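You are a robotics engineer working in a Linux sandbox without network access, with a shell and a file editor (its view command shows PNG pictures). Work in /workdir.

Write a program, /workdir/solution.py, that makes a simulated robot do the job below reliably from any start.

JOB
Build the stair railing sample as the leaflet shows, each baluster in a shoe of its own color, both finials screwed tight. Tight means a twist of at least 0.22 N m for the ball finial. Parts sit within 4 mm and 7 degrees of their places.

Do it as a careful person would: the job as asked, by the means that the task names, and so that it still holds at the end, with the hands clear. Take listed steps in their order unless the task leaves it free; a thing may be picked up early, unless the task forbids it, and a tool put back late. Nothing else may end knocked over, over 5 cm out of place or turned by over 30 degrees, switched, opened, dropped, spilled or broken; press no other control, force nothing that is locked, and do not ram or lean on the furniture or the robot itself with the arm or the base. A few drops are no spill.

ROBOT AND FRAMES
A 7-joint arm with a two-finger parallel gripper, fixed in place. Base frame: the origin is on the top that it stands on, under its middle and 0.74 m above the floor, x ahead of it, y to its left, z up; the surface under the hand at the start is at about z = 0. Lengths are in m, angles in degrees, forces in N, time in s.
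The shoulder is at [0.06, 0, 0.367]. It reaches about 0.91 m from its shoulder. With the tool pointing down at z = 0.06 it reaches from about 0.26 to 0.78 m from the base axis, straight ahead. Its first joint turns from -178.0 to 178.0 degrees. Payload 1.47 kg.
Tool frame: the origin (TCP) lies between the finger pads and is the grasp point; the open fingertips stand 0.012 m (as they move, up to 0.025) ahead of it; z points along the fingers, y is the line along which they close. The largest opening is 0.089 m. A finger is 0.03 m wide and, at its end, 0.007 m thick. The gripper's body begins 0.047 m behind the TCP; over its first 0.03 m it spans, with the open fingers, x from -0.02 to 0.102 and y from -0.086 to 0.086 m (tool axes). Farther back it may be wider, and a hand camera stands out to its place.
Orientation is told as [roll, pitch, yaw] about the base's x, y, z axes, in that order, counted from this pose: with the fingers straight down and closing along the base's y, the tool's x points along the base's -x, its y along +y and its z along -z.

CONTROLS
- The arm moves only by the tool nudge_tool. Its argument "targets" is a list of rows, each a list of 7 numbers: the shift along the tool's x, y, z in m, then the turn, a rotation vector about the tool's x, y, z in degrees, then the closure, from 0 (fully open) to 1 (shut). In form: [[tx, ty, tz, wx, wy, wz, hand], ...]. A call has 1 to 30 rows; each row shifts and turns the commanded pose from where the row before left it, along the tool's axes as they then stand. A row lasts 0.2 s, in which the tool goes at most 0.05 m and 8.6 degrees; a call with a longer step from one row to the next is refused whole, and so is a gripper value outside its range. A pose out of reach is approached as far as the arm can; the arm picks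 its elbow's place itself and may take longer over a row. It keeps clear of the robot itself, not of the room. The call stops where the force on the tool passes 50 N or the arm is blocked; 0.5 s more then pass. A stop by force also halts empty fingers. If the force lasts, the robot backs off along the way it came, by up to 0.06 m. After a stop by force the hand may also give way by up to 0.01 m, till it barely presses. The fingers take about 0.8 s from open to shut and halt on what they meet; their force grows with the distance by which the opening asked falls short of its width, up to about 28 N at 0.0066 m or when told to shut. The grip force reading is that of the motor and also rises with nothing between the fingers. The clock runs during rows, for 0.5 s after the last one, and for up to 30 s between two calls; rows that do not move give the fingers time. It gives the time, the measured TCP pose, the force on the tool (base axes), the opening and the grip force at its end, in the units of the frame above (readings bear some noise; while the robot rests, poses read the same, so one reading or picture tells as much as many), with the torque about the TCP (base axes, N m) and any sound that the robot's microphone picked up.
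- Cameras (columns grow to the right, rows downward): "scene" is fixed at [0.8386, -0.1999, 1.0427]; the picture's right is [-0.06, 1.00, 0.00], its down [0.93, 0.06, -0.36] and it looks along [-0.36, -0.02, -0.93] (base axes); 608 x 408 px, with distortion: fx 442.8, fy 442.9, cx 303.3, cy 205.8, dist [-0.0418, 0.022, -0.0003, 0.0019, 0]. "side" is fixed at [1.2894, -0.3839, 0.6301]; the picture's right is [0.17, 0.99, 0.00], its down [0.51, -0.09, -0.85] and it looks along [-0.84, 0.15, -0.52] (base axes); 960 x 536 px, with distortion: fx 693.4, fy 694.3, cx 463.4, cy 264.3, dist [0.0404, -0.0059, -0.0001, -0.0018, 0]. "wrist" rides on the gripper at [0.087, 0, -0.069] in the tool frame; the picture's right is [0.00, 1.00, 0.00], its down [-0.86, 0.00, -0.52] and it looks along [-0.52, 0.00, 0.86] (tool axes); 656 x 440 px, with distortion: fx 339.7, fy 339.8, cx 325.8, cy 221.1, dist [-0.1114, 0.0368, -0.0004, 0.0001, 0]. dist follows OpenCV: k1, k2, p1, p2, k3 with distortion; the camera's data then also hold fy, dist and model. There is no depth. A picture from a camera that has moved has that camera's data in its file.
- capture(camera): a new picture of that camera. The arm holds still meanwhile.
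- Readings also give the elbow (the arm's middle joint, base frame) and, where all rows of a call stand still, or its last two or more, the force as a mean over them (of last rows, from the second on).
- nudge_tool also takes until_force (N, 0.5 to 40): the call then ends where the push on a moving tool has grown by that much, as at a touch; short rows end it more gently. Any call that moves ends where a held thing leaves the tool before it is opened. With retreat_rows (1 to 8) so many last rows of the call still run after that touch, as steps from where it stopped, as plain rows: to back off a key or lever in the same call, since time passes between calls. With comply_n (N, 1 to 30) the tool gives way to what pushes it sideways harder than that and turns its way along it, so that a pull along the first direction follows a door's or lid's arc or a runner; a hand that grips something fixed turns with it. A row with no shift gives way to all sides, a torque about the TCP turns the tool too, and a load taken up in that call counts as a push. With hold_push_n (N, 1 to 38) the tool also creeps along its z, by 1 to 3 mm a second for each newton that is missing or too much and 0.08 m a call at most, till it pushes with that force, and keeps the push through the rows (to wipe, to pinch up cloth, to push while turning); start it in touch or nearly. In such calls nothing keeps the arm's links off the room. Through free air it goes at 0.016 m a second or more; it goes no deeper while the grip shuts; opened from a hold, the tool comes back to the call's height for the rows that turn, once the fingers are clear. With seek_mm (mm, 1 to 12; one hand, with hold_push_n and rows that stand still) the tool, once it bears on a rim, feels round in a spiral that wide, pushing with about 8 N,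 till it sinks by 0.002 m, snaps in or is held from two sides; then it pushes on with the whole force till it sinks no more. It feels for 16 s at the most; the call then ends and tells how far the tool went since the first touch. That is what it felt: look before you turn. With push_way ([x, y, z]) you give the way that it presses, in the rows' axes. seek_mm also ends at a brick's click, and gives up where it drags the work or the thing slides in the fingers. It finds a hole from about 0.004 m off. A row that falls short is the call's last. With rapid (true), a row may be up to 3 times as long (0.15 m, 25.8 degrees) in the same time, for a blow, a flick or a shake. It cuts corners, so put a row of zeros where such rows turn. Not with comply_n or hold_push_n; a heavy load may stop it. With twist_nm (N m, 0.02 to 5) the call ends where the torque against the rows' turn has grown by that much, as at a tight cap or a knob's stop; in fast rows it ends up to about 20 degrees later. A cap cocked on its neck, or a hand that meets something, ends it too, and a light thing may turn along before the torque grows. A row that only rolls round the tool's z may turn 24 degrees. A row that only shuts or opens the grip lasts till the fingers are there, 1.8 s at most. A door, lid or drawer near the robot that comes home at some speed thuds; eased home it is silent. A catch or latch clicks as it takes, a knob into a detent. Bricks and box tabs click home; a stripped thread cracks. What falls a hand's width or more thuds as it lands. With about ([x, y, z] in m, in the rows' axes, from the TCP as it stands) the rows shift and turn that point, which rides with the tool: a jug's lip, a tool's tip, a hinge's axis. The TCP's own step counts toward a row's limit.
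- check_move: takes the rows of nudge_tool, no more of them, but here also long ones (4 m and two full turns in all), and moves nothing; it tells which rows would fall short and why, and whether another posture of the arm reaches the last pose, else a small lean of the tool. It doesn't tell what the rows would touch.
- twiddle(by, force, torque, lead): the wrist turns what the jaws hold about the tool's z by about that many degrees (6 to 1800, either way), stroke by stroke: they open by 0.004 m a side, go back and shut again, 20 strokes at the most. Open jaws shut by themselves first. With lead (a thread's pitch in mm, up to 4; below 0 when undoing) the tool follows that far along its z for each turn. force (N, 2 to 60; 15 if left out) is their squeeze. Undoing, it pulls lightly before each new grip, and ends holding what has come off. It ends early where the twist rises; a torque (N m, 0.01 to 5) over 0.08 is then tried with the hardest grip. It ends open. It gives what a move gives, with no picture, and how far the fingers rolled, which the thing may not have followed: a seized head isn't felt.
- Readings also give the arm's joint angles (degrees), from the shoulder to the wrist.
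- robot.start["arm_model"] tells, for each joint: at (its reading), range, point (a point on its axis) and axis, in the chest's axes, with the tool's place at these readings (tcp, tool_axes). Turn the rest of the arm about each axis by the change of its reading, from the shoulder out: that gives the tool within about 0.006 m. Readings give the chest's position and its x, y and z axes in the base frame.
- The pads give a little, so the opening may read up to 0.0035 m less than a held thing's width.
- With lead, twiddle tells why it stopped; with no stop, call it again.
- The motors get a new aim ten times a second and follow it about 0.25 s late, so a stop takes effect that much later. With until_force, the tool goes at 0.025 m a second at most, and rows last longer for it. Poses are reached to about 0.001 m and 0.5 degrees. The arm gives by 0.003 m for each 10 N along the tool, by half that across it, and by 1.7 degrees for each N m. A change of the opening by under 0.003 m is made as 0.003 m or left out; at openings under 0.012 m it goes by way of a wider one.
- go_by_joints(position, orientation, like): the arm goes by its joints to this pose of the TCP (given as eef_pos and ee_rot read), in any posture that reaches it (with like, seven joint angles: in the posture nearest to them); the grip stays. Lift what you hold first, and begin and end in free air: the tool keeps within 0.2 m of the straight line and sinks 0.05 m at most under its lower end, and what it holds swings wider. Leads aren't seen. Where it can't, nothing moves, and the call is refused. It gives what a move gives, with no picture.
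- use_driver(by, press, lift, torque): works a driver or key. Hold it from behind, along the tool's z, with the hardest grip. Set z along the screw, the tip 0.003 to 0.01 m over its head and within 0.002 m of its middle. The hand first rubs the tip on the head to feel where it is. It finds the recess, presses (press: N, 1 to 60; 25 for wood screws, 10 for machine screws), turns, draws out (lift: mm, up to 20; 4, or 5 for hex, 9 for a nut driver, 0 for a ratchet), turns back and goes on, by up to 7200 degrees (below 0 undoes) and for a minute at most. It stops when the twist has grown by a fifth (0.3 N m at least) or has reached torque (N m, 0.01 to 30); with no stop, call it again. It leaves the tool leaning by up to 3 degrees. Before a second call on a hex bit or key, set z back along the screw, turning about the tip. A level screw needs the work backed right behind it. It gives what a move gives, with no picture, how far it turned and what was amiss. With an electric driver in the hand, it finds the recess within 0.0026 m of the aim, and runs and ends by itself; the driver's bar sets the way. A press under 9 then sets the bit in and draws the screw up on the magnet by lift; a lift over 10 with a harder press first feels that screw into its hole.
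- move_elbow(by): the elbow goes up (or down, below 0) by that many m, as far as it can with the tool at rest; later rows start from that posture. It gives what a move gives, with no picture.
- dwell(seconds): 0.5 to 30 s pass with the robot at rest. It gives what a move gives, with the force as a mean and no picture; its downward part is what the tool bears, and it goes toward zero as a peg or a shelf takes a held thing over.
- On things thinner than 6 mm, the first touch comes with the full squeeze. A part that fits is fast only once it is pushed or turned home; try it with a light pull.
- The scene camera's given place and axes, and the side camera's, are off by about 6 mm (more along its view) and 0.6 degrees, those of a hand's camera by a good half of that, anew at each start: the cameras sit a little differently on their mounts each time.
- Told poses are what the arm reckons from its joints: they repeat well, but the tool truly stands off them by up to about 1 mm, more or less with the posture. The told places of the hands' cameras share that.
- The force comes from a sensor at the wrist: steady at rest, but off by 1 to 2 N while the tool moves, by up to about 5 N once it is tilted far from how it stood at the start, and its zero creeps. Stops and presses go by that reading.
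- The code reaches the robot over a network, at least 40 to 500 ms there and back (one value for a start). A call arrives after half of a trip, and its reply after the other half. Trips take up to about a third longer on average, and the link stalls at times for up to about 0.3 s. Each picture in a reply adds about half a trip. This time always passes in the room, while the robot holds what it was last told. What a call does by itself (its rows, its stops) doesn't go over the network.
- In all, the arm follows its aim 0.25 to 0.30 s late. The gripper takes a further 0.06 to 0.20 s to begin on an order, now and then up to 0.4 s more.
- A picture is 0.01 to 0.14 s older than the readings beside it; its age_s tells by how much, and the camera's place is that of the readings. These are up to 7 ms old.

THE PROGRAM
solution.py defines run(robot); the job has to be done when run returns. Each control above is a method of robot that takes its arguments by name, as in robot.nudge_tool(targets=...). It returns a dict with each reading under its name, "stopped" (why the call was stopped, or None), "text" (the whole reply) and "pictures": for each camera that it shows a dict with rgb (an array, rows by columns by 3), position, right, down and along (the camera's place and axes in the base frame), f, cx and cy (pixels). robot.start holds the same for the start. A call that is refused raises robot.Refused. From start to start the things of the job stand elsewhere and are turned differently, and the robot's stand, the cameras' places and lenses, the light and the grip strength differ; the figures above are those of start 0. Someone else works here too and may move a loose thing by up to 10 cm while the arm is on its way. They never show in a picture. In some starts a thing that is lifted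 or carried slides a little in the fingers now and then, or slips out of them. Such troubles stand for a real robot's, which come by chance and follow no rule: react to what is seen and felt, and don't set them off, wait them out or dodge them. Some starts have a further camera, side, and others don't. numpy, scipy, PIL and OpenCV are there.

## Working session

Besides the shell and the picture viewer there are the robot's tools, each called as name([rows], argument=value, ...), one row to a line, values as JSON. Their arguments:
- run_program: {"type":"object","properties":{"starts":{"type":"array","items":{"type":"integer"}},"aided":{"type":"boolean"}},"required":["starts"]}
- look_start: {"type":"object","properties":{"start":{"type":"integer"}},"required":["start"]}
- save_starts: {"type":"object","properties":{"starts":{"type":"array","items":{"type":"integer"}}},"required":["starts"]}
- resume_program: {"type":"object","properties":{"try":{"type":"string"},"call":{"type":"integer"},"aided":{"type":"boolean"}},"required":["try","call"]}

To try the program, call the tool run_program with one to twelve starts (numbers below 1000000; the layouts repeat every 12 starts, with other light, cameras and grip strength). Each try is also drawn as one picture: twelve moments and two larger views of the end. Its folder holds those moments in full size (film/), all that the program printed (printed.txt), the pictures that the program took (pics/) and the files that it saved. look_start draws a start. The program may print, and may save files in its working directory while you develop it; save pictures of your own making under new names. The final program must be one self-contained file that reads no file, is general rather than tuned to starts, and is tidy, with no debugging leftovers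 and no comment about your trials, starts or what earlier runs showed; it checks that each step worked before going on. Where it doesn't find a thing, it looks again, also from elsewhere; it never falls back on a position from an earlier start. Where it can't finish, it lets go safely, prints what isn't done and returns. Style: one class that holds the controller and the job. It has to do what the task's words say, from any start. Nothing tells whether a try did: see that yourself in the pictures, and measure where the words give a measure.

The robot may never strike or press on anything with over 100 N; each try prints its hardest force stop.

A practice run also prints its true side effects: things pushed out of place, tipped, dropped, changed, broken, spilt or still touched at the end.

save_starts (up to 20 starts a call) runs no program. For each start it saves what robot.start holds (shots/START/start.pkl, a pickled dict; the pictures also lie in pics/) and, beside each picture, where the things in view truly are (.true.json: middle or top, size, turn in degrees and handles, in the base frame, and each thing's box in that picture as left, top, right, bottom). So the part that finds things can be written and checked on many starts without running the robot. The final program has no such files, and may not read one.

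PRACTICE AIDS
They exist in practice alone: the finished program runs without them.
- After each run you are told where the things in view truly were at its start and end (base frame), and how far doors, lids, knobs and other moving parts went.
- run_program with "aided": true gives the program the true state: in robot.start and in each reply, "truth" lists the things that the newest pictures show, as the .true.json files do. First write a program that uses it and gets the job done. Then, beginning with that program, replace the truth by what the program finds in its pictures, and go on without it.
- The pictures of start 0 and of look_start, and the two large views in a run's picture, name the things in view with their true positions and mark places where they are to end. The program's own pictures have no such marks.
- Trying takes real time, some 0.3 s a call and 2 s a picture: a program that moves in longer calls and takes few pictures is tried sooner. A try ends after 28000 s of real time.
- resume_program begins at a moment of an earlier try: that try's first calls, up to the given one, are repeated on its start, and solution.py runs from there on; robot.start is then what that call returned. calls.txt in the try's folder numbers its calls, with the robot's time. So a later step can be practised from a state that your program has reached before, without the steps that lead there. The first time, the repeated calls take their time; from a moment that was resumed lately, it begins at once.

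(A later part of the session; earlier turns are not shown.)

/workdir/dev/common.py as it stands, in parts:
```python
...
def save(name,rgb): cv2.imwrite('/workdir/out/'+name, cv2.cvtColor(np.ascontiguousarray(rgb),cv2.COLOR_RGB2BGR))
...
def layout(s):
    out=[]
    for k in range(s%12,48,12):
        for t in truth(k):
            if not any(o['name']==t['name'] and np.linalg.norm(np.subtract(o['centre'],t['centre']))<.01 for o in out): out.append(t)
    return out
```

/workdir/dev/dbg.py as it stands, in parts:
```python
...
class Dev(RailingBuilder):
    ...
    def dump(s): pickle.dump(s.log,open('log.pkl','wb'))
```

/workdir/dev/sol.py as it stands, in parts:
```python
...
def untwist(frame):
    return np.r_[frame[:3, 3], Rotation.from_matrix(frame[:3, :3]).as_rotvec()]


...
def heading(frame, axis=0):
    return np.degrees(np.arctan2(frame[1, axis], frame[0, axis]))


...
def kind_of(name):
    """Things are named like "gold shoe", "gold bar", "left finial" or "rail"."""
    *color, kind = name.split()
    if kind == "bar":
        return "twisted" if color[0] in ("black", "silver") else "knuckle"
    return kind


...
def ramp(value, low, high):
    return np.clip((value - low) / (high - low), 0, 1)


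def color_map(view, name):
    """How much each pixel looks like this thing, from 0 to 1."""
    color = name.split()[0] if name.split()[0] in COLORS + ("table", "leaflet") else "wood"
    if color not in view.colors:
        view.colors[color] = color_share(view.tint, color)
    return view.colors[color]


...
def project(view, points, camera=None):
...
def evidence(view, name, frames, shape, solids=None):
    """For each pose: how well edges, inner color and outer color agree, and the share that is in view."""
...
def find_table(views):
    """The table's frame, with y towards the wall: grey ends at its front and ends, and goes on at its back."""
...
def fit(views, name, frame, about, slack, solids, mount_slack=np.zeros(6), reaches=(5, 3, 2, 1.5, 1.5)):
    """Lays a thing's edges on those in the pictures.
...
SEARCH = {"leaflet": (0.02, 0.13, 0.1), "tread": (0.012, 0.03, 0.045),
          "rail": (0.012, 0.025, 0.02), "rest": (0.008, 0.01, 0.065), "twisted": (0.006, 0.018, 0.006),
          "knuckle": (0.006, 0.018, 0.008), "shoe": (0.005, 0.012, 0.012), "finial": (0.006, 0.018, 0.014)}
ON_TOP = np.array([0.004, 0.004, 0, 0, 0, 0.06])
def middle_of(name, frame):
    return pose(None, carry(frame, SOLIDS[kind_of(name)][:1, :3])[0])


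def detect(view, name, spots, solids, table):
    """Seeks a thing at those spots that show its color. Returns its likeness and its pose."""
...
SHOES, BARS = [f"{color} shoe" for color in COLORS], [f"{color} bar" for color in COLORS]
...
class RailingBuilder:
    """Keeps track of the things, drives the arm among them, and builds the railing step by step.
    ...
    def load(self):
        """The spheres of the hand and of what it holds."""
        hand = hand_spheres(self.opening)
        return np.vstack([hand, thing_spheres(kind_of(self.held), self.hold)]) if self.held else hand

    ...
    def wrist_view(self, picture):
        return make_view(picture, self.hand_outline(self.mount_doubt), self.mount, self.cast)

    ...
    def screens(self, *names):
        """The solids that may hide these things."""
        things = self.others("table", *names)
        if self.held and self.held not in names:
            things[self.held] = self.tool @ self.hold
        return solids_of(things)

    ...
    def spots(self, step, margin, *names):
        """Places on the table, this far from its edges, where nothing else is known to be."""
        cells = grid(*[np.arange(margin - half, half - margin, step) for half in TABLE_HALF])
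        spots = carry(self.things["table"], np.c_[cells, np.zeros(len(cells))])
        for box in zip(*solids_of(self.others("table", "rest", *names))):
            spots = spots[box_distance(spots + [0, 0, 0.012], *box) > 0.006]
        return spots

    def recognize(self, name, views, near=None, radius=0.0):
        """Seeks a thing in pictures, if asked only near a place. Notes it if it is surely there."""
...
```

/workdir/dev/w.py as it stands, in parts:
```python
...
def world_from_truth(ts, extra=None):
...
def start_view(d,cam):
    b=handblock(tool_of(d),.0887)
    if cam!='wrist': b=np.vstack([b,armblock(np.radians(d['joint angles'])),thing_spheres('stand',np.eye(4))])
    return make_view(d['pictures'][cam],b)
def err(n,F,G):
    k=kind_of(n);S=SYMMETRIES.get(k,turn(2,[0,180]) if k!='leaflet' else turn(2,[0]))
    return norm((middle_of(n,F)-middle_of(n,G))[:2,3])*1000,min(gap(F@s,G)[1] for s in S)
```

```bash
cd /workdir/dev; cat > v6.py <<'E'
from w import *
import time,sys,types
from multiprocessing import Pool
def builder(s,run='009'):
    L=pickle.load(open(f'../runs/{run}_start{s}/log.pkl','rb'));b=RailingBuilder(types.SimpleNamespace(start=load(s)))
    b.things={k:v for k,v in L[1]['things'].items()};return b,L
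def views_of(b,L):
    out=[]
    for l in L: b.tool,b.opening=l['tool'],l['opening'];out.append(b.wrist_view(l['p']))
    return out
def one(s):
    b,L=builder(s);W=world_from_truth(layout(s),1);o=[]
    V=views_of(b,L[1:]);b.recognize('tread',V[:3]);T=b.things['tread']
    T,M=fit(V,'tread',T,T,ON_TOP,b.screens('tread'),[.004]*3+[.008]*3,(10,7,5,3,2,1.5,1.5));b.things['tread']=T
    T2,M2=fit(V[5:],'tread',T,T,ON_TOP,b.screens('tread'),[.004]*3+[.008]*3,(10,7,5,3,2,1.5,1.5))
    b.mount,b.mount_doubt,b.cast=M,.002,np.median([v.cast for v in V],0);casts=np.std([v.cast for v in V],0);V=views_of(b,L[1:])
    tb=find_table(V[:5]+[start_view(load(s),'scene')]);b.things['table']=tb;e=inv(W['table'])@tb
    o.append('%d tread %s M %s dM %s tab %d,%d,%.1f cast sd %s'%(s,np.round(err('tread',T,W['tread']),1),(untwist(M)*1000).round(1),(untwist(inv(M)@M2)*1000).round(1),*e[:2,3]*1000,heading(e),casts.round(3)))
    t=time.time();r=''
    for n in ['rail','gold bar','copper bar','black bar','silver bar','rest']+SHOES+['left finial','right finial']:
        sp=b.spots(SEARCH[kind_of(n)][0],.03,n);res=[detect(v,n,sp,b.screens(n),tb) for v in V[:5]]
        res=[x for x in res if x[1] is not None]
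        if n=='left finial':
            F=max(res,key=lambda x:x[0])[1]
            if err(n,F,W['right finial'])[0]<err(n,F,W[n])[0]: W[n],W['right finial']=W['right finial'],W[n]
        ok=lambda F,m=n:(e:=err(m,F,W[m]))[0]<8 and e[1]<15
        tp=[x for x in res if ok(x[1])];fp=[x for x in res if not ok(x[1]) and not (n=='left finial' and ok(x[1],'right finial'))]
        a=max([x[0] for x in tp],default=0);c=max(fp,key=lambda x:x[0],default=(0,None))
        r+=' %s %.2f/%.2f%s'%(''.join(w[:2] for w in n.split()),a,c[0],'(%d,%d)'%err(n,c[1],W[n]) if c[0]>min(a,1) else '');b.things[n]=W[n]
    o.append('  '+r+' t%.0f'%(time.time()-t));return '\n'.join(o)
if __name__=='__main__':
    cv2.setNumThreads(1)
    for r in Pool(2).imap(one,[0,1,2,3,4,5,6,8,9,10,11]): print(r,flush=True)
E
export OMP_NUM_THREADS=1 OPENBLAS_NUM_THREADS=1; timeout 550 python v6.py
```

```text
0 tread [0.7 0.5] M [ 4.  -0.5 -6.3 -3.  -1.1 -2.1] dM [ 0.6 -0.6 -0.1 -2.1 -2.4  8.8] tab -6,15,-0.0 cast sd [0.008 0.008]
   ra 0.00/1.32(27,0) goba 1.90/0.38 coba 1.53/0.18 blba 0.00/1.23(355,76) siba 0.00/1.72(313,78) re 1.07/0.49 blsh 1.34/0.85 gosh 1.55/1.15(630,91) sish 0.95/1.15(508,90) cosh 1.33/0.89 lefi 1.50/0.92 rifi 1.47/1.34(339,15) t41
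1 tread [0.5 0.4] M [-0.5 -3.  -3.9  1.9  2.9 12.4] dM [ 0.3 -0.4 -0.3 -1.4 -1.3 -0.8] tab 2,5,-0.1 cast sd [0.004 0.005]
   ra 1.51/0.62 goba 1.66/0.35 coba 1.58/0.00 blba 0.00/1.24(369,72) siba 0.00/1.32(177,61) re 1.15/0.58 blsh 1.27/1.33(3,179) gosh 1.56/0.82 sish 0.00/0.88(776,95) cosh 1.46/0.61 lefi 1.64/0.73 rifi 1.58/0.73 t40
2 tread [0.2 0.3] M [-0.1  1.6 -2.5 -3.9  3.6  2.6] dM [ 0.6 -0.1 -0.1 -0.6 -2.2  2.1] tab 1,3,0.3 cast sd [0.004 0.006]
   ra 1.40/1.39(34,0) goba 1.85/0.38 coba 1.59/0.28 blba 1.30/1.19(47,1) siba 1.15/1.28(557,38) re 1.15/0.46 blsh 0.00/1.62(4,179) gosh 1.60/0.97 sish 0.96/0.74 cosh 1.25/1.46(4,180) lefi 1.57/0.90 rifi 1.53/0.90 t42
3 tread [0.7 0.3] M [ 1.7  0.9  0.3  3.6  1.6 -8.8] dM [ 1.6  0.4 -0.1  1.8 -5.9 18. ] tab -7,15,-0.0 cast sd [0.003 0.004]
   ra 1.41/0.31 goba 1.64/0.93 coba 1.80/0.19 blba 0.00/1.39(264,65) siba 0.00/1.70(244,73) re 1.24/0.35 blsh 0.00/1.33(1,179) gosh 1.56/0.73 sish 0.00/1.07(115,90) cosh 1.47/1.30(432,96) lefi 1.62/0.91 rifi 1.53/0.91 t43
4 tread [1.3 0.3] M [0.7 1.3 4.5 1.3 8.  1.3] dM [-0.   0.1  0.6  0.7  0.4  7.8] tab -2,11,-0.3 cast sd [0.006 0.008]
   ra 1.32/1.46(35,0) goba 1.75/0.93 coba 1.65/0.42 blba 0.00/1.53(239,67) siba 0.00/1.39(143,64) re 1.18/0.56 blsh 1.42/1.55(6,180) gosh 1.55/0.64 sish 0.95/0.95 cosh 1.52/0.56 lefi 1.76/0.93 rifi 1.63/0.93 t45
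5 tread [1.3 0.3] M [-0.1 -3.8 -5.  -7.5 -1.2  0.4] dM [ 0.7  0.5 -0.   2.  -2.7 -1.7] tab 6,9,-0.4 cast sd [0.004 0.005]
   ra 1.49/0.97 goba 1.82/0.48 coba 1.62/0.24 blba 0.00/1.33(350,81) siba 0.00/1.34(243,57) re 1.11/0.50 blsh 0.00/1.42(0,179) gosh 1.47/0.62 sish 1.22/1.11(174,96) cosh 1.33/1.49(2,180) lefi 1.66/0.82 rifi 1.51/0.82 t46
6 tread [0.2 0.4] M [-0.9 -3.1 -3.7 -0.2  3.3  2. ] dM [ 0.2  0.6 -0.   2.4 -0.7 -2.1] tab 2,7,0.7 cast sd [0.005 0.007]
   ra 1.55/0.99 goba 1.88/0.37 coba 1.74/0.38 blba 0.00/1.60(302,84) siba 0.00/1.77(175,86) re 1.09/0.42 blsh 1.61/1.52(4,180) gosh 1.57/1.08(589,90) sish 0.88/0.76 cosh 1.59/1.46(3,179) lefi 1.72/0.75 rifi 1.52/0.75 t38
8 tread [0.5 0.3] M [ 2.2  1.8 -5.4  5.4  4.4 -1.2] dM [-0.2 -0.3  0.4 -1.5  1.1 -3.7] tab -5,7,-0.5 cast sd [0.005 0.004]
   ra 1.37/1.06(92,0) goba 1.68/0.50 coba 1.67/0.29 blba 0.00/1.25(257,84) siba 0.00/1.64(313,75) re 1.20/0.70 blsh 0.00/1.30(5,179) gosh 1.50/0.70 sish 0.00/1.02(446,90) cosh 1.49/0.55 lefi 1.61/1.02(0,55) rifi 1.48/0.79 t40
9 tread [0.4 0.1] M [ 1.6  3.4  2.4 -2.7 -1.3  2.9] dM [-0.9  0.2  0.2  1.   3.5 -5.6] tab -7,5,0.2 cast sd [0.004 0.003]
   ra 1.11/1.18(52,0) goba 1.74/0.64 coba 1.49/0.30 blba 0.00/1.64(318,88) siba 0.00/1.58(219,87) re 1.11/0.37 blsh 1.56/1.44(3,179) gosh 1.49/0.98 sish 1.09/1.02(539,90) cosh 1.59/0.74 lefi 1.68/1.40(438,25) rifi 1.28/1.40(0,17) t40
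10 tread [0.7 0.1] M [-3.3 -4.4 -6.3  3.9  3.2  2.3] dM [ 0.5 -0.1  0.  -0.5 -1.6 -1.2] tab 6,6,0.6 cast sd [0.007 0.012]
   ra 1.27/1.27(33,0) goba 1.64/0.38 coba 1.77/0.32 blba 0.00/1.27(259,46) siba 0.00/1.60(270,43) re 1.20/0.48 blsh 1.35/1.40(3,179) gosh 1.56/1.11(688,92) sish 0.92/1.05(242,95) cosh 1.49/0.89 lefi 1.54/0.88 rifi 1.27/0.88 t46
11 tread [0.3 0.2] M [ 0.2 -0.2 -0.3 -0.1  5.4 -0.6] dM [-0.6 -0.5  0.1 -2.8  2.7  2.6] tab 3,13,0.2 cast sd [0.004 0.005]
   ra 1.48/0.89 goba 1.82/0.33 coba 1.81/0.41 blba 0.00/1.29(292,54) siba 0.00/1.59(308,57) re 1.20/0.42 blsh 1.26/1.41(3,179) gosh 1.41/0.64 sish 1.04/0.89 cosh 1.44/1.26(530,90) lefi 1.37/1.12(173,175) rifi 1.37/1.09(1,73) t43
```

```bash
cd /workdir/dev; cat > v7.py <<'E'
from v6 import *
rows={n:[] for n in('silver shoe','black shoe','silver bar')};st={}
for s in [0,1,2,3,4,5,6,8,9,10,11]:
    b,L=builder(s);W=world_from_truth(layout(s),1);b.things=W
    V=views_of(b,L[1:]);T=W['tread']
    T,M=fit(V,'tread',T,T,ON_TOP,b.screens('tread'),[.004]*3+[.008]*3,(10,7,5,3,2,1.5,1.5))
    b.mount,b.mount_doubt,b.cast=M,.002,np.median([v.cast for v in V],0);V=views_of(b,L[1:])
    pickle.dump((M,b.cast),open(f'/tmp/cal{s}.pkl','wb'))
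    for n in rows:
        c=middle_of(n,W[n])[:3,3]
        k=max(range(5),key=lambda k:evidence(V[k],n,W[n][None],SHAPES[kind_of(n)],b.screens(n))[3][0]-norm(V[k].camera[:3,3]-c));v=V[k]
        u=project(v,c);h=26 if 'shoe' in n else 78
        cr=lambda im:cv2.resize(cv2.getRectSubPix(im,(2*h,2*h),tuple(u.tolist())),(156,156),interpolation=cv2.INTER_CUBIC)
        rows[n].append(np.vstack([cr(gam(L[k+1]['p']['rgb'],.75)),cr(np.uint8(255*np.dstack([ramp(v.tint[...,2],-.6,-1.1),color_map(v,'silver'),ramp(v.tint[...,2],0,.3)])))]))
save('a.png',np.vstack([np.hstack(r) for r in rows.values()]))
E
python v7.py
```

```text
(no output)
```

View /workdir/out/a.png

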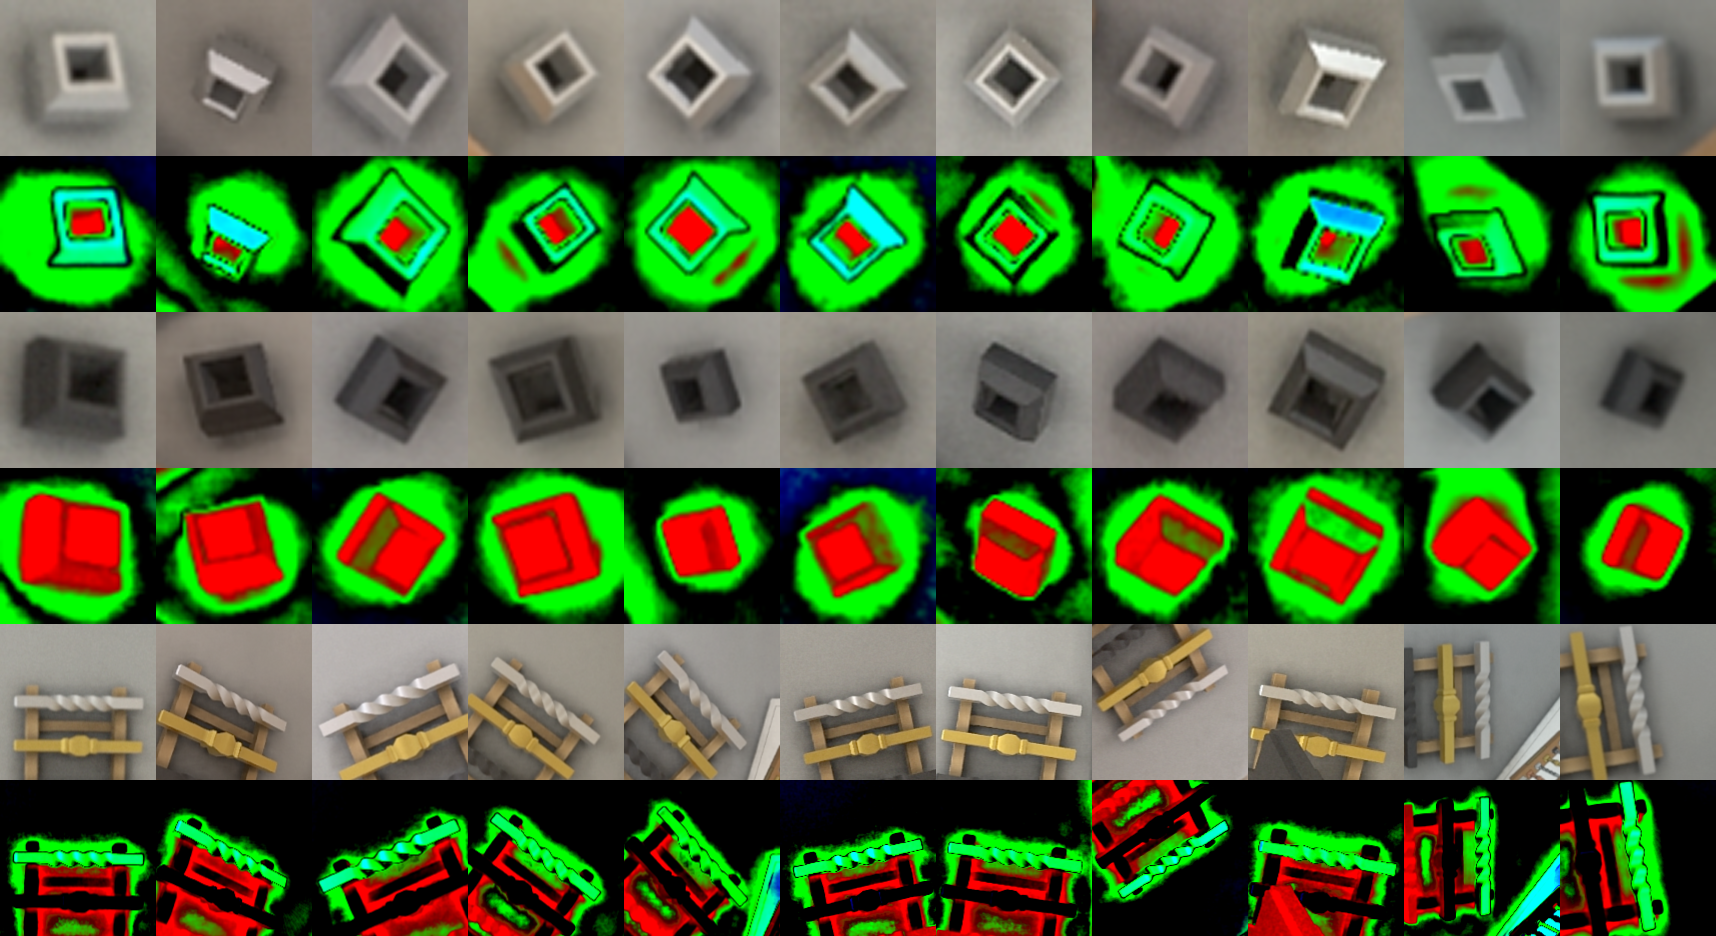

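```bash
cd /workdir/dev; ls -la . parts; wc -l parts/*; cat parts/00_head.py parts/10_geom.py parts/20_kin.py
```

```text
.:
total 168
drwxr-xr-x 4 agent agent  4096 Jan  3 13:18 .
drwxr-xr-x 8 agent agent  4096 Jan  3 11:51 ..
drwxr-xr-x 2 agent agent  4096 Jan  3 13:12 __pycache__
-rwxr-xr-x 1 agent agent    53 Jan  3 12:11 build.sh
-rw-r--r-- 1 agent agent  2275 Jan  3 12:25 common.py
-rw-r--r-- 1 agent agent  1376 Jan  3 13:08 dbg.py
-rw-r--r-- 1 agent agent  3573 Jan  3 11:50 explib.py
-rw-r--r-- 1 agent agent  1050 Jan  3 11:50 kin0.py
-rw-r--r-- 1 agent agent  1489 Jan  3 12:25 lay.py
-rw-r--r-- 1 agent agent  1164 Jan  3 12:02 m1.py
-rw-r--r-- 1 agent agent  6064 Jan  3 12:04 m2.py
-rw-r--r-- 1 agent agent   666 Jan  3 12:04 m3.py
-rw-r--r-- 1 agent agent   969 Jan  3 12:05 m4.py
-rw-r--r-- 1 agent agent  1057 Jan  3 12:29 p1.py
drwxr-xr-x 2 agent agent  4096 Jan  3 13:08 parts
-rw-r--r-- 1 agent agent 48163 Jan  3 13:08 sol.py
-rw-r--r-- 1 agent agent  1053 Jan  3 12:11 t1.py
-rw-r--r-- 1 agent agent  1077 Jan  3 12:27 t2.py
-rw-r--r-- 1 agent agent   782 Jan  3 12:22 t3.py
-rw-r--r-- 1 agent agent  1573 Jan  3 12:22 t4.py
-rw-r--r-- 1 agent agent   614 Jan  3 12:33 t5.py
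-rw-r--r-- 1 agent agent  1362 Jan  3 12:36 v1.py
-rw-r--r-- 1 agent agent   972 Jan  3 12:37 v2.py
-rw-r--r-- 1 agent agent   614 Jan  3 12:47 v3.py
-rw-r--r-- 1 agent agent   552 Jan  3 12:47 v4.py
-rw-r--r-- 1 agent agent  2314 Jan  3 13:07 v5.py
-rw-r--r-- 1 agent agent  2283 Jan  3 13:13 v6.py
-rw-r--r-- 1 agent agent  1065 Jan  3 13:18 v7.py
-rw-r--r-- 1 agent agent  2367 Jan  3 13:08 w.py
-rw-r--r-- 1 agent agent   893 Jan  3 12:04 x2.pkl

parts:
total 72
drwxr-xr-x 2 agent agent  4096 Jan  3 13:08 .
drwxr-xr-x 4 agent agent  4096 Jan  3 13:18 ..
-rw-r--r-- 1 agent agent   492 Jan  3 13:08 00_head.py
-rw-r--r-- 1 agent agent  2159 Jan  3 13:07 10_geom.py
-rw-r--r-- 1 agent agent  3849 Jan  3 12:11 20_kin.py
-rw-r--r-- 1 agent agent  7184 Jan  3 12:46 30_shapes.py
-rw-r--r-- 1 agent agent  5746 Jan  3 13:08 40_plan.py
-rw-r--r-- 1 agent agent 20290 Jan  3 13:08 50_vision.py
-rw-r--r-- 1 agent agent  8391 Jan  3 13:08 60_control.py
-rw-r--r-- 1 agent agent    52 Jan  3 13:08 99_run.py
   13 parts/00_head.py
   75 parts/10_geom.py
   81 parts/20_kin.py
  133 parts/30_shapes.py
  122 parts/40_plan.py
  356 parts/50_vision.py
  169 parts/60_control.py
    4 parts/99_run.py
  953 total
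"""Builds the stair railing sample: shoes, balusters, handrail and finials, in the leaflet's order.

Everything is found by fitting the parts' known shapes to camera pictures. The arm's postures and
ways are planned against a box model of what was found, and every step is checked by sight or touch.
"""
from types import SimpleNamespace

import cv2
import numpy as np
from numpy.linalg import inv, norm
from scipy.sparse.csgraph import dijkstra
from scipy.spatial.transform import Rotation


# ---------------------------------------------------------------- poses

EX, EY, EZ = np.eye(3)


def pose(rotation=None, position=(0, 0, 0)):
    """4 x 4 pose, or a stack of them."""
    rotation = np.eye(3) if rotation is None else np.asarray(rotation)
    position = np.asarray(position, float)
    out = np.zeros(np.broadcast_shapes(rotation.shape[:-2], position.shape[:-1]) + (4, 4))
    out[..., :3, :3], out[..., :3, 3], out[..., 3, 3] = rotation, position, 1
    return out


def spin(axis, angle):
    """Rotation matrices about axis 0, 1 or 2 (radians)."""
    angle = np.asarray(angle, float)
    out = np.zeros(angle.shape + (3, 3))
    i, j = (axis + 1) % 3, (axis + 2) % 3
    out[..., axis, axis] = 1
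    out[..., i, i] = out[..., j, j] = np.cos(angle)
    out[..., j, i] = np.sin(angle)
    out[..., i, j] = -np.sin(angle)
    return out


def shift(x=0.0, y=0.0, z=0.0):
    return pose(None, np.stack(np.broadcast_arrays(x, y, z), -1))


def turn(axis, degrees):
    return pose(spin(axis, np.radians(degrees)))


def twist(vector):
    """Pose from a shift and a rotation vector."""
    return pose(Rotation.from_rotvec(vector[3:]).as_matrix(), vector[:3])


def untwist(frame):
    return np.r_[frame[:3, 3], Rotation.from_matrix(frame[:3, :3]).as_rotvec()]


def carry(frames, points):
    """Points given in each frame, expressed in the frames' parent."""
    return points @ np.swapaxes(frames[..., :3, :3], -1, -2) + frames[..., None, :3, 3]


def blend(a, b, share):
    return pose(a[:3, :3] @ Rotation.from_rotvec(untwist(inv(a) @ b)[3:] * share).as_matrix(),
                a[:3, 3] + share * (b[:3, 3] - a[:3, 3]))


def gap(a, b):
    """Distance (m) and angle (degrees) between two poses."""
    step = untwist(inv(a) @ b)
    return norm(step[:3]), np.degrees(norm(step[3:]))


def heading(frame, axis=0):
    return np.degrees(np.arctan2(frame[1, axis], frame[0, axis]))


def dot(a, b):
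    return np.einsum("...i,...i", a, b)


def unit(vectors):
    return vectors / np.sqrt(dot(vectors, vectors) + 1e-30)[..., None]


def grid(*axes):
    return np.stack(np.meshgrid(*axes, indexing="ij"), -1).reshape(-1, len(axes))


# ---------------------------------------------------------------- the arm

DOWN = turn(1, 180)
SHOULDER = np.array([0.06, 0.0, 0.367])
UPPER_ARM = np.array([0.0525, 0.0, 0.293])
FOREARM = np.array([-0.0775, 0.0, 0.3425])
WRIST_TO_TCP = np.array([-0.076, 0.0, 0.2468])
JOINT_RANGE = np.radians([[-175, 175], [-116, 118], [-175, 175], [-3, 181],
                          [-175, 175], [-95, 178], [-175, 175]])


def forward(joints):
    """Tool poses and the frames of the seven links for a stack of postures."""
    rotation, origin, links = np.eye(3), SHOULDER, []
    for i, offset in enumerate((0, 0, 0, UPPER_ARM, FOREARM, 0, WRIST_TO_TCP)):
        if np.ndim(offset):
            origin = origin + rotation @ offset
        rotation = rotation @ spin(1 if i % 2 else 2, joints[..., i])
        links.append(pose(rotation, origin))
    return links[-1] @ turn(2, 180), links


def jacobian(links):
    """Tool velocity per joint rate; turns count with a lever of 0.3 m."""
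    tcp = links[-1][..., :3, 3]
    columns = []
    for i, link in enumerate(links):
        axis = link[..., :3, 1 if i % 2 else 2]
        columns.append(np.concatenate([np.cross(axis, tcp - link[..., :3, 3]), 0.3 * axis], -1))
    return np.stack(columns, -1)


def postures(tools, step=6.0):
    """All postures that reach each tool pose, sampled over the last joint: (pose index, joints)."""
    q7 = np.radians(np.arange(-168, 169, step))
    index = np.repeat(np.arange(len(tools)), 2 * len(q7))
    side = np.tile(np.repeat([1.0, -1.0], len(q7)), len(tools))
    q7 = np.tile(q7, 2 * len(tools))
    r6 = tools[index, :3, :3] @ spin(2, -q7 - np.pi)
    span = tools[index, :3, 3] - r6 @ WRIST_TO_TCP - SHOULDER
    upper, fore = norm(UPPER_ARM), norm(FOREARM)
    bend = ((span ** 2).sum(1) - upper ** 2 - fore ** 2) / (2 * upper * fore)
    q4 = np.arccos(np.clip(bend, -1, 1)) + np.arcsin(UPPER_ARM[0] / upper) - np.arcsin(FOREARM[0] / fore)
    seen = spin(1, -q4) @ UPPER_ARM + FOREARM
    y6 = r6[:, :, 1]
    flat = span - (span * y6).sum(1, keepdims=True) * y6
    cos = seen[:, 2] / np.maximum(norm(flat, axis=1), 1e-9)
    sin = side * np.sqrt(np.clip(1 - cos ** 2, 0, 1))
    z4 = cos[:, None] * unit(flat) + sin[:, None] * np.cross(y6, unit(flat))
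    x4 = (span - seen[:, 2:] * z4) / seen[:, :1]
    r4 = np.stack([x4, np.cross(z4, x4), z4], -1)
    r3, r56 = r4 @ spin(1, -q4), np.swapaxes(r4, 1, 2) @ r6
    joints = np.stack([np.arctan2(r3[:, 1, 2], r3[:, 0, 2]), np.arccos(np.clip(r3[:, 2, 2], -1, 1)),
                       np.arctan2(r3[:, 2, 1], -r3[:, 2, 0]), q4, np.arctan2(-r56[:, 0, 1], r56[:, 1, 1]),
                       np.arctan2(-r56[:, 2, 0], r56[:, 2, 2]), q7], 1)
    real = (np.abs(bend) < 1) & (np.abs(cos) < 1)
    joints, index = joints[real], index[real]
    mirrored = joints * [1, -1, 1, 1, 1, 1, 1]
    mirrored[:, [0, 2]] -= np.pi * np.sign(mirrored[:, [0, 2]])
    joints, index = np.vstack([joints, mirrored]), np.tile(index, 2)
    inside = joint_margin(joints) > np.radians(6)
    return index[inside], joints[inside]


def joint_margin(joints):
    return np.minimum(joints - JOINT_RANGE[:, 0], JOINT_RANGE[:, 1] - joints).min(-1)


def follow(joints, tools, rounds=5):
    """The least joint change that brings each posture to its tool pose, and whether it gets there."""
    for _ in range(rounds):
        now, links = forward(joints)
        lean = 0.5 * np.cross(now[:, :3, :3], tools[:, :3, :3], axis=1).sum(2)
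        error = np.concatenate([tools[:, :3, 3] - now[:, :3, 3], 0.3 * lean], 1)
        rates = jacobian(links)
        back = np.swapaxes(rates, 1, 2)
        change = (back @ np.linalg.solve(rates @ back + 1e-5 * np.eye(6), error[..., None]))[..., 0]
        joints = joints + change / np.maximum(1, np.abs(change).max(1, keepdims=True) / 0.25)
    return joints, norm(error, axis=1) < 1e-3
```

```bash
cd /workdir/dev; cat parts/30_shapes.py parts/40_plan.py
```

```text
# ---------------------------------------------------------------- the things and the room

COLORS = ("black", "gold", "silver", "copper")
POCKETS = dict(zip(COLORS, (-0.084, -0.028, 0.028, 0.084)))
POST_X, POST_TOP, STUD_TOP = 0.142, 0.156, 0.195
TREAD_TOP, POCKET_FLOOR, HOLE_FLOOR = 0.030, 0.027, 0.008
SHOE_WIDTH, SHOE_HEIGHT = 0.030, 0.020
BAR_WIDTH, BAR_HALF = 0.012, 0.078
RAIL_WIDTH, RAIL_HEIGHT = 0.048, 0.028
BALL_RADIUS, BALL_CENTRE = 0.018, 0.029
TABLE_HALF = np.array([0.6, 0.35])

# Rounded boxes in each thing's frame: middle, half sizes, radius of the edges.
SOLIDS = {
    "tread": [[0, 0, 0.015, 0.175, 0.055, 0.015, 0.004]] + [
        [x, 0, *rest] for x in (-POST_X, POST_X) for rest in (
            (0.045, 0.024, 0.024, 0.015, 0), (0.093, 0.020, 0.020, 0.063, 0),
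            (0.170, 0.004, 0.004, 0.025, 0.004))],
    "shoe": [[0, 0, 0.00625, 0.015, 0.015, 0.00625, 0], [0, 0, 0.01, 0.0105, 0.0105, 0.01, 0]],
    "twisted": [[0, 0, 0, 0.006, 0.006, BAR_HALF, 0], [0, 0, 0, 0.0085, 0.0085, 0.042, 0.008]],
    "knuckle": [[0, 0, 0, 0.006, 0.006, BAR_HALF, 0], [0, 0, 0, 0.0115, 0.0115, 0.021, 0.006]],
    "rail": [[0, 0, 0.014, 0.170, 0.024, 0.014, 0.005]],
    "finial": [[0, 0, BALL_CENTRE] + [BALL_RADIUS] * 4, [0, 0, 0.006, 0.017, 0.017, 0.006, 0.006]],
    "rest": [[0, y, 0.006, 0.1, 0.007, 0.006, 0] for y in (-0.055, 0.055)] + [
        [x, 0, 0.002, 0.006, 0.055, 0.002, 0] for x in (-0.05, 0.05)],
    "leaflet": [[0, 0, 0.045, 0.215, 0.1, 0.045, 0], [0, 0.017, 0.135, 0.215, 0.08, 0.045, 0],
                [0, 0.035, 0.225, 0.215, 0.06, 0.045, 0]],
    "table": [[0, 0, -0.5, 3, 3, 0.5, 0], [0, 0.85, 0.5, 3, 0.5, 2, 0],
              [1.12, 0, 0, 0.5, 1, 0.11, 0], [1.15, 0.25, 0, 0.5, 0.15, 0.3, 0]],
    "stand": [[0, 0.04, 0.087, 0.14, 0.18, 0.014, 0], [0, 0.04, 0.03, 0.11, 0.11, 0.16, 0.11],
              [0.06, 0, 0.2, 0.066, 0.066, 0.16, 0.06], [-0.1, 0.18, 0.5, 0.04, 0.04, 0.45, 0.04]],
}
SOLIDS = {kind: np.array(boxes, float) for kind, boxes in SOLIDS.items()}

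# The turns under which a thing looks the same.
QUARTERS = turn(2, [0, 90, 180, 270])
SYMMETRIES = {"shoe": QUARTERS, "rail": turn(2, [0, 180]), "finial": turn(2, np.arange(0, 360, 15)),
              "twisted": np.concatenate([QUARTERS, turn(0, 180) @ QUARTERS])}
SYMMETRIES["knuckle"] = SYMMETRIES["twisted"]

# Spheres that cover the arm: link, middle, radius.
ARM = np.array([
    (1, 0, 0.06, 0, 0.062), (1, 0, 0.1, 0, 0.055), (1, 0, 0.095, 0.07, 0.05), (1, 0, 0.06, 0.125, 0.055),
    (1, 0, 0, 0.19, 0.055), (2, 0.02, 0, 0.25, 0.056), (2, 0.0525, 0.03, 0.293, 0.056),
    (3, 0, -0.02, 0, 0.058), (3, 0, -0.08, 0, 0.052), (3, -0.04, -0.075, 0.05, 0.045),
    (3, -0.075, -0.045, 0.075, 0.05), (3, -0.0775, 0, 0.085, 0.05), (3, -0.0775, 0, 0.145, 0.048),
    (4, 0, 0, -0.145, 0.047), (4, 0, -0.025, -0.1, 0.044), (4, 0, -0.047, -0.05, 0.038),
    (4, 0, -0.042, 0, 0.046), (5, 0, 0.025, 0, 0.048), (5, -0.04, 0.025, 0, 0.048),
    (5, -0.076, 0.02, -0.01, 0.048), (5, -0.076, 0, 0, 0.046), (5, -0.076, 0, 0.045, 0.046)])
FULL_OPENING = 0.0887


def kind_of(name):
    """Things are named like "gold shoe", "gold bar", "left finial" or "rail"."""
    *color, kind = name.split()
    if kind == "bar":
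        return "twisted" if color[0] in ("black", "silver") else "knuckle"
    return kind


def fingertip(opening):
    """How far the fingertips stand ahead of the TCP."""
    return np.sqrt(0.055 ** 2 - (opening / 2 - 0.0089) ** 2) - 0.030


def hand_spheres(opening):
    """Spheres (x, y, z, radius) that cover the gripper and its camera, in the tool's frame."""
    pad = [(x, 0.0035, z, 0.0035) for x in np.linspace(-0.012, 0.012, 4) for z in -np.arange(0.0035, 0.04, 0.008)]
    corners = [(x, y, 0, 0) for x in (-0.0155, 0.0155) for y in (0, 0.007)]
    back = [(x, 0.008, z, 0.005) for x in (-0.005, 0.005) for z in (-0.012, -0.022, -0.032)]
    link = [(0, 0.011, -0.046, 0.012), (0, 0.023, -0.056, 0.013), (0, 0.034, -0.068, 0.014)]
    finger = np.array(pad + corners + back + link) + [0, opening / 2, fingertip(opening), 0]
    body = [(0, y, -0.069, 0.022) for y in (-0.03, 0, 0.03)] + [
        (0, -0.018, -0.103, 0.036), (0, 0.018, -0.103, 0.036), (0, 0, -0.135, 0.044), (0, 0, -0.168, 0.052),
        (-0.037, 0, -0.1, 0.023), (0.06, 0, -0.105, 0.02), (0.091, -0.008, -0.083, 0.026),
        (0.091, 0.008, -0.083, 0.026)]
    return np.vstack([finger, finger * [1, -1, 1, 1], body])


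def thing_spheres(kind, frame):
    """Spheres that fill a thing which stands at this frame."""
    spheres = []
    for box in SOLIDS[kind]:
        radius = box[3:6].min()
        middles = grid(*[np.linspace(radius - h, h - radius, int(np.ceil(h / radius - 0.05))) for h in box[3:6]])
        spheres.append(np.c_[carry(frame, middles + box[:3]), np.full(len(middles), radius)])
    return np.vstack(spheres)


def solids_of(things):
    """The boxes of these things: frames, half sizes without the rounding, radii."""
    frames = np.concatenate([frame @ pose(None, SOLIDS[kind_of(name)][:, :3]) for name, frame in things.items()])
    boxes = np.vstack([SOLIDS[kind_of(name)] for name in things])
    return frames, boxes[:, 3:6] - boxes[:, 6:], boxes[:, 6]


def box_distance(points, frame, half, radius):
    outside = np.abs((points - frame[:3, 3]) @ frame[:3, :3]) - half
    x, y, z = outside[..., 0], outside[..., 1], outside[..., 2]
    inside = np.minimum(np.maximum(np.maximum(x, y), z), 0)
    return np.sqrt(np.maximum(x, 0) ** 2 + np.maximum(y, 0) ** 2 + np.maximum(z, 0) ** 2) + inside - radius


def clearance(frames, spheres, solids, limit=0.05):
    """Least distance, up to a limit, between the solids and the spheres carried by each frame."""
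    flat = frames.reshape(-1, 4, 4)
    middle = (spheres[:, :3].min(0) + spheres[:, :3].max(0)) / 2
    extent = (norm(spheres[:, :3] - middle, axis=1) + spheres[:, 3]).max()
    middles, points = carry(flat, middle[None])[:, 0], carry(flat, spheres[:, :3])
    least = np.full(len(flat), limit)
    for box in zip(*solids):
        near = (box_distance(middles, *box) - extent < least) & (least > -0.01)
        if near.any():
            least[near] = np.minimum(least[near], (box_distance(points[near], *box) - spheres[:, 3]).min(1))
    return least.reshape(frames.shape[:-2])


def arm_clearance(links, things, load):
    """Least distance of the arm from the things, and of the hand and its load from the arm."""
    room = {name: frame for name, frame in things.items() if name != "stand"}
    pole = [part[-1:] for part in solids_of({"stand": things["stand"]})]
    least = np.inf
    for link in range(1, 6):
        spheres = ARM[ARM[:, 0] == link, 1:]
        for solids in (solids_of(room), pole) if link < 3 else (solids_of(things),):
            least = np.minimum(least, clearance(links[link], spheres, solids))
    big = load[(load[:, 3] > 0.0055) | (load[:, 3] == 0)]
    hand = carry(links[6] @ turn(2, 180), big[:, :3])
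    for link, x, y, z, radius in ARM[ARM[:, 0] < 5]:
        middle = carry(links[int(link)], np.array([[x, y, z]]))
        least = np.minimum(least, (norm(hand - middle, axis=-1) - big[:, 3]).min(-1) - radius + 0.012 * (link == 4))
    return least

# ---------------------------------------------------------------- grips and ways

def shoe_grips():
    """Grips on two of a shoe's straight sides; the more of a side the pads cover, the better."""
    pitch, depth, across = grid(np.arange(-176, 181, 8), np.arange(-0.006, 0.0121, 0.001), [-0.008, 0, 0.008]).T
    grips = shift(z=0.00625) @ DOWN @ turn(1, pitch) @ shift(across, 0, depth - fingertip(SHOE_WIDTH))
    side = carry(inv(grips), grid(np.linspace(-0.014, 0.014, 15), [0], np.linspace(0.0005, 0.012, 12)))
    covered = ((np.abs(side[..., 0]) < 0.0155) & (side[..., 2] < fingertip(SHOE_WIDTH))).mean(1)
    good = covered > 0.2
    return grips[good], 4 * (1 - covered[good]), pitch[good]


def bar_grips():
    """Grips on a baluster's plain upper end, from which the hand camera can sight along the bar."""
    pitch, along, depth = grid(np.arange(-40, 41, 5), [0.052, 0.058, 0.064], np.arange(-0.004, 0.0141, 0.002)).T
    grips = shift(z=along) @ turn(1, -90) @ turn(1, -pitch) @ shift(z=depth - fingertip(BAR_WIDTH))
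    cost = np.abs(pitch - 25) / 15 + 3 * (pitch < 15) + 100 * np.abs(along - 0.058) + 150 * (0.014 - depth)
    return grips, cost, pitch


def rail_grips():
    pitch, along = grid(np.arange(-40, 41, 10), [0, -0.015, 0.015, -0.03, 0.03]).T
    lowest = 0.005 + 0.0155 * np.abs(np.sin(np.radians(pitch)))
    grips = shift(along, 0, lowest) @ DOWN @ turn(1, pitch) @ shift(z=-fingertip(RAIL_WIDTH))
    return grips, np.abs(pitch) / 20 + 60 * np.abs(along), pitch + along


def finial_grips(pitches):
    pitch, depth = grid(pitches, np.arange(0.006, 0.0231, 0.002)).T
    grips = shift(z=BALL_CENTRE - 0.004 * (pitch != 0)) @ DOWN @ turn(1, pitch) @ shift(z=depth - fingertip(0.036))
    return grips, 150 * (0.023 - depth), pitch


def backed_off(tools, distances):
    """For each tool pose, the poses that lie these distances behind it."""
    return tools[..., None, :, :] @ shift(z=-np.asarray(distances))


def raised(tools, heights):
    return shift(z=np.asarray(heights)) @ tools[..., None, :, :]


def ways(paths, things, load, keep=30):
    """Postures in which the arm runs freely along each path of tool poses.

    Returns the path's index, the posture at the path's end, and a cost for cramped postures.
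    """
    index, joints = postures(paths[:, 0])
    cost = np.zeros(len(index))
    for step in range(paths.shape[1]):
        if not len(index):
            break
        joints, there = follow(joints, paths[index, step], 4 if step else 1)
        links = forward(joints)[1]
        room, margin = arm_clearance(links, things, load), np.degrees(joint_margin(joints))
        agility = np.linalg.svd(jacobian(links), compute_uv=False)[:, -1]
        cost = np.maximum(cost, 100 * np.maximum(0.04 - room, 0) + np.maximum(25 - margin, 0) / 8
                          + 0.15 / np.maximum(agility, 1e-3))
        good = np.flatnonzero(there & (room > 0.008) & (margin > 5) & (agility > 0.02))
        if not step:
            good = good[np.lexsort((cost[good], index[good]))]
            good = good[np.arange(len(good)) - np.searchsorted(index[good], index[good]) < keep]
        index, joints, cost = index[good], joints[good], cost[good]
    return index, joints, cost


def travel(a, b):
    """Cost of going between postures."""
    return norm((a - b) * [1, 1, 0.8, 0.8, 0.5, 0.5, 0.3], axis=-1)


def route(start, goal, room, rng):
    """Postures between which straight joint moves keep clear; room(postures) gives the clearance."""
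    ends = np.array([start, goal])
    spare = np.minimum(room(ends) - 0.002, 0.7 * room(ends))

    def clear(joints):
        return room(joints) > np.minimum(0.025, (spare + 0.06 * travel(joints[:, None], ends)).min(1))

    def passable(a, b):
        line = np.linspace(a, b, 2 + int(np.abs(a - b).max() / 0.012))
        return clear(line[::8]).all() and clear(line).all()

    if passable(start, goal):
        return [goal]
    nodes, lifted, blocked, passed = [ends], ends, {(0, 1), (1, 0)}, set()
    for _ in range(5):
        lifted = follow(lifted, shift(z=0.05) @ forward(lifted)[0])[0]
        nodes.append(lifted[clear(lifted) & (joint_margin(lifted) > 0.05)])
    for spread in (0.2, 0.4, 0.7, 1.0, 1.4):
        guesses = start + rng.random((400, 1)) * (goal - start) + spread * rng.normal(size=(400, 7))
        guesses = guesses[joint_margin(guesses) > 0.1]
        nodes.append(guesses[room(guesses) > 0.03][:80])
        points = np.vstack(nodes)
        lengths = travel(points[:, None], points) + 0.25 + 0.5 * forward(points)[0][:, 2, 3]
        lengths[tuple(np.array(list(blocked)).T)] = np.inf
        for _ in range(250):
            before = dijkstra(lengths, indices=0, return_predecessors=True)[1]
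            hops = [(before[1], 1)]
            while hops[0][0] > 0:
                hops.insert(0, (before[hops[0][0]], hops[0][0]))
            if hops[0][0] < 0:
                break
            for a, b in hops:
                if (a, b) not in passed and not passable(points[a], points[b]):
                    blocked |= {(a, b), (b, a)}
                    lengths[a, b] = lengths[b, a] = np.inf
                    break
                passed.add((a, b))
            else:
                return [points[b] for _, b in hops]
    return None


def pieces(start, goal):
    """A straight joint move, cut until the tool stays near the chord of each piece."""
    track = forward(np.linspace(start, goal, 13))[0][:, :3, 3]
    bulge = norm(track - np.linspace(track[0], track[-1], 13), axis=1).max()
    if bulge < 0.1 and track[:, 2].min() > track[[0, -1], 2].min() - 0.025 and np.abs(goal - start).max() < 2:
        return [goal]
    return pieces(start, (start + goal) / 2) + pieces((start + goal) / 2, goal)
```

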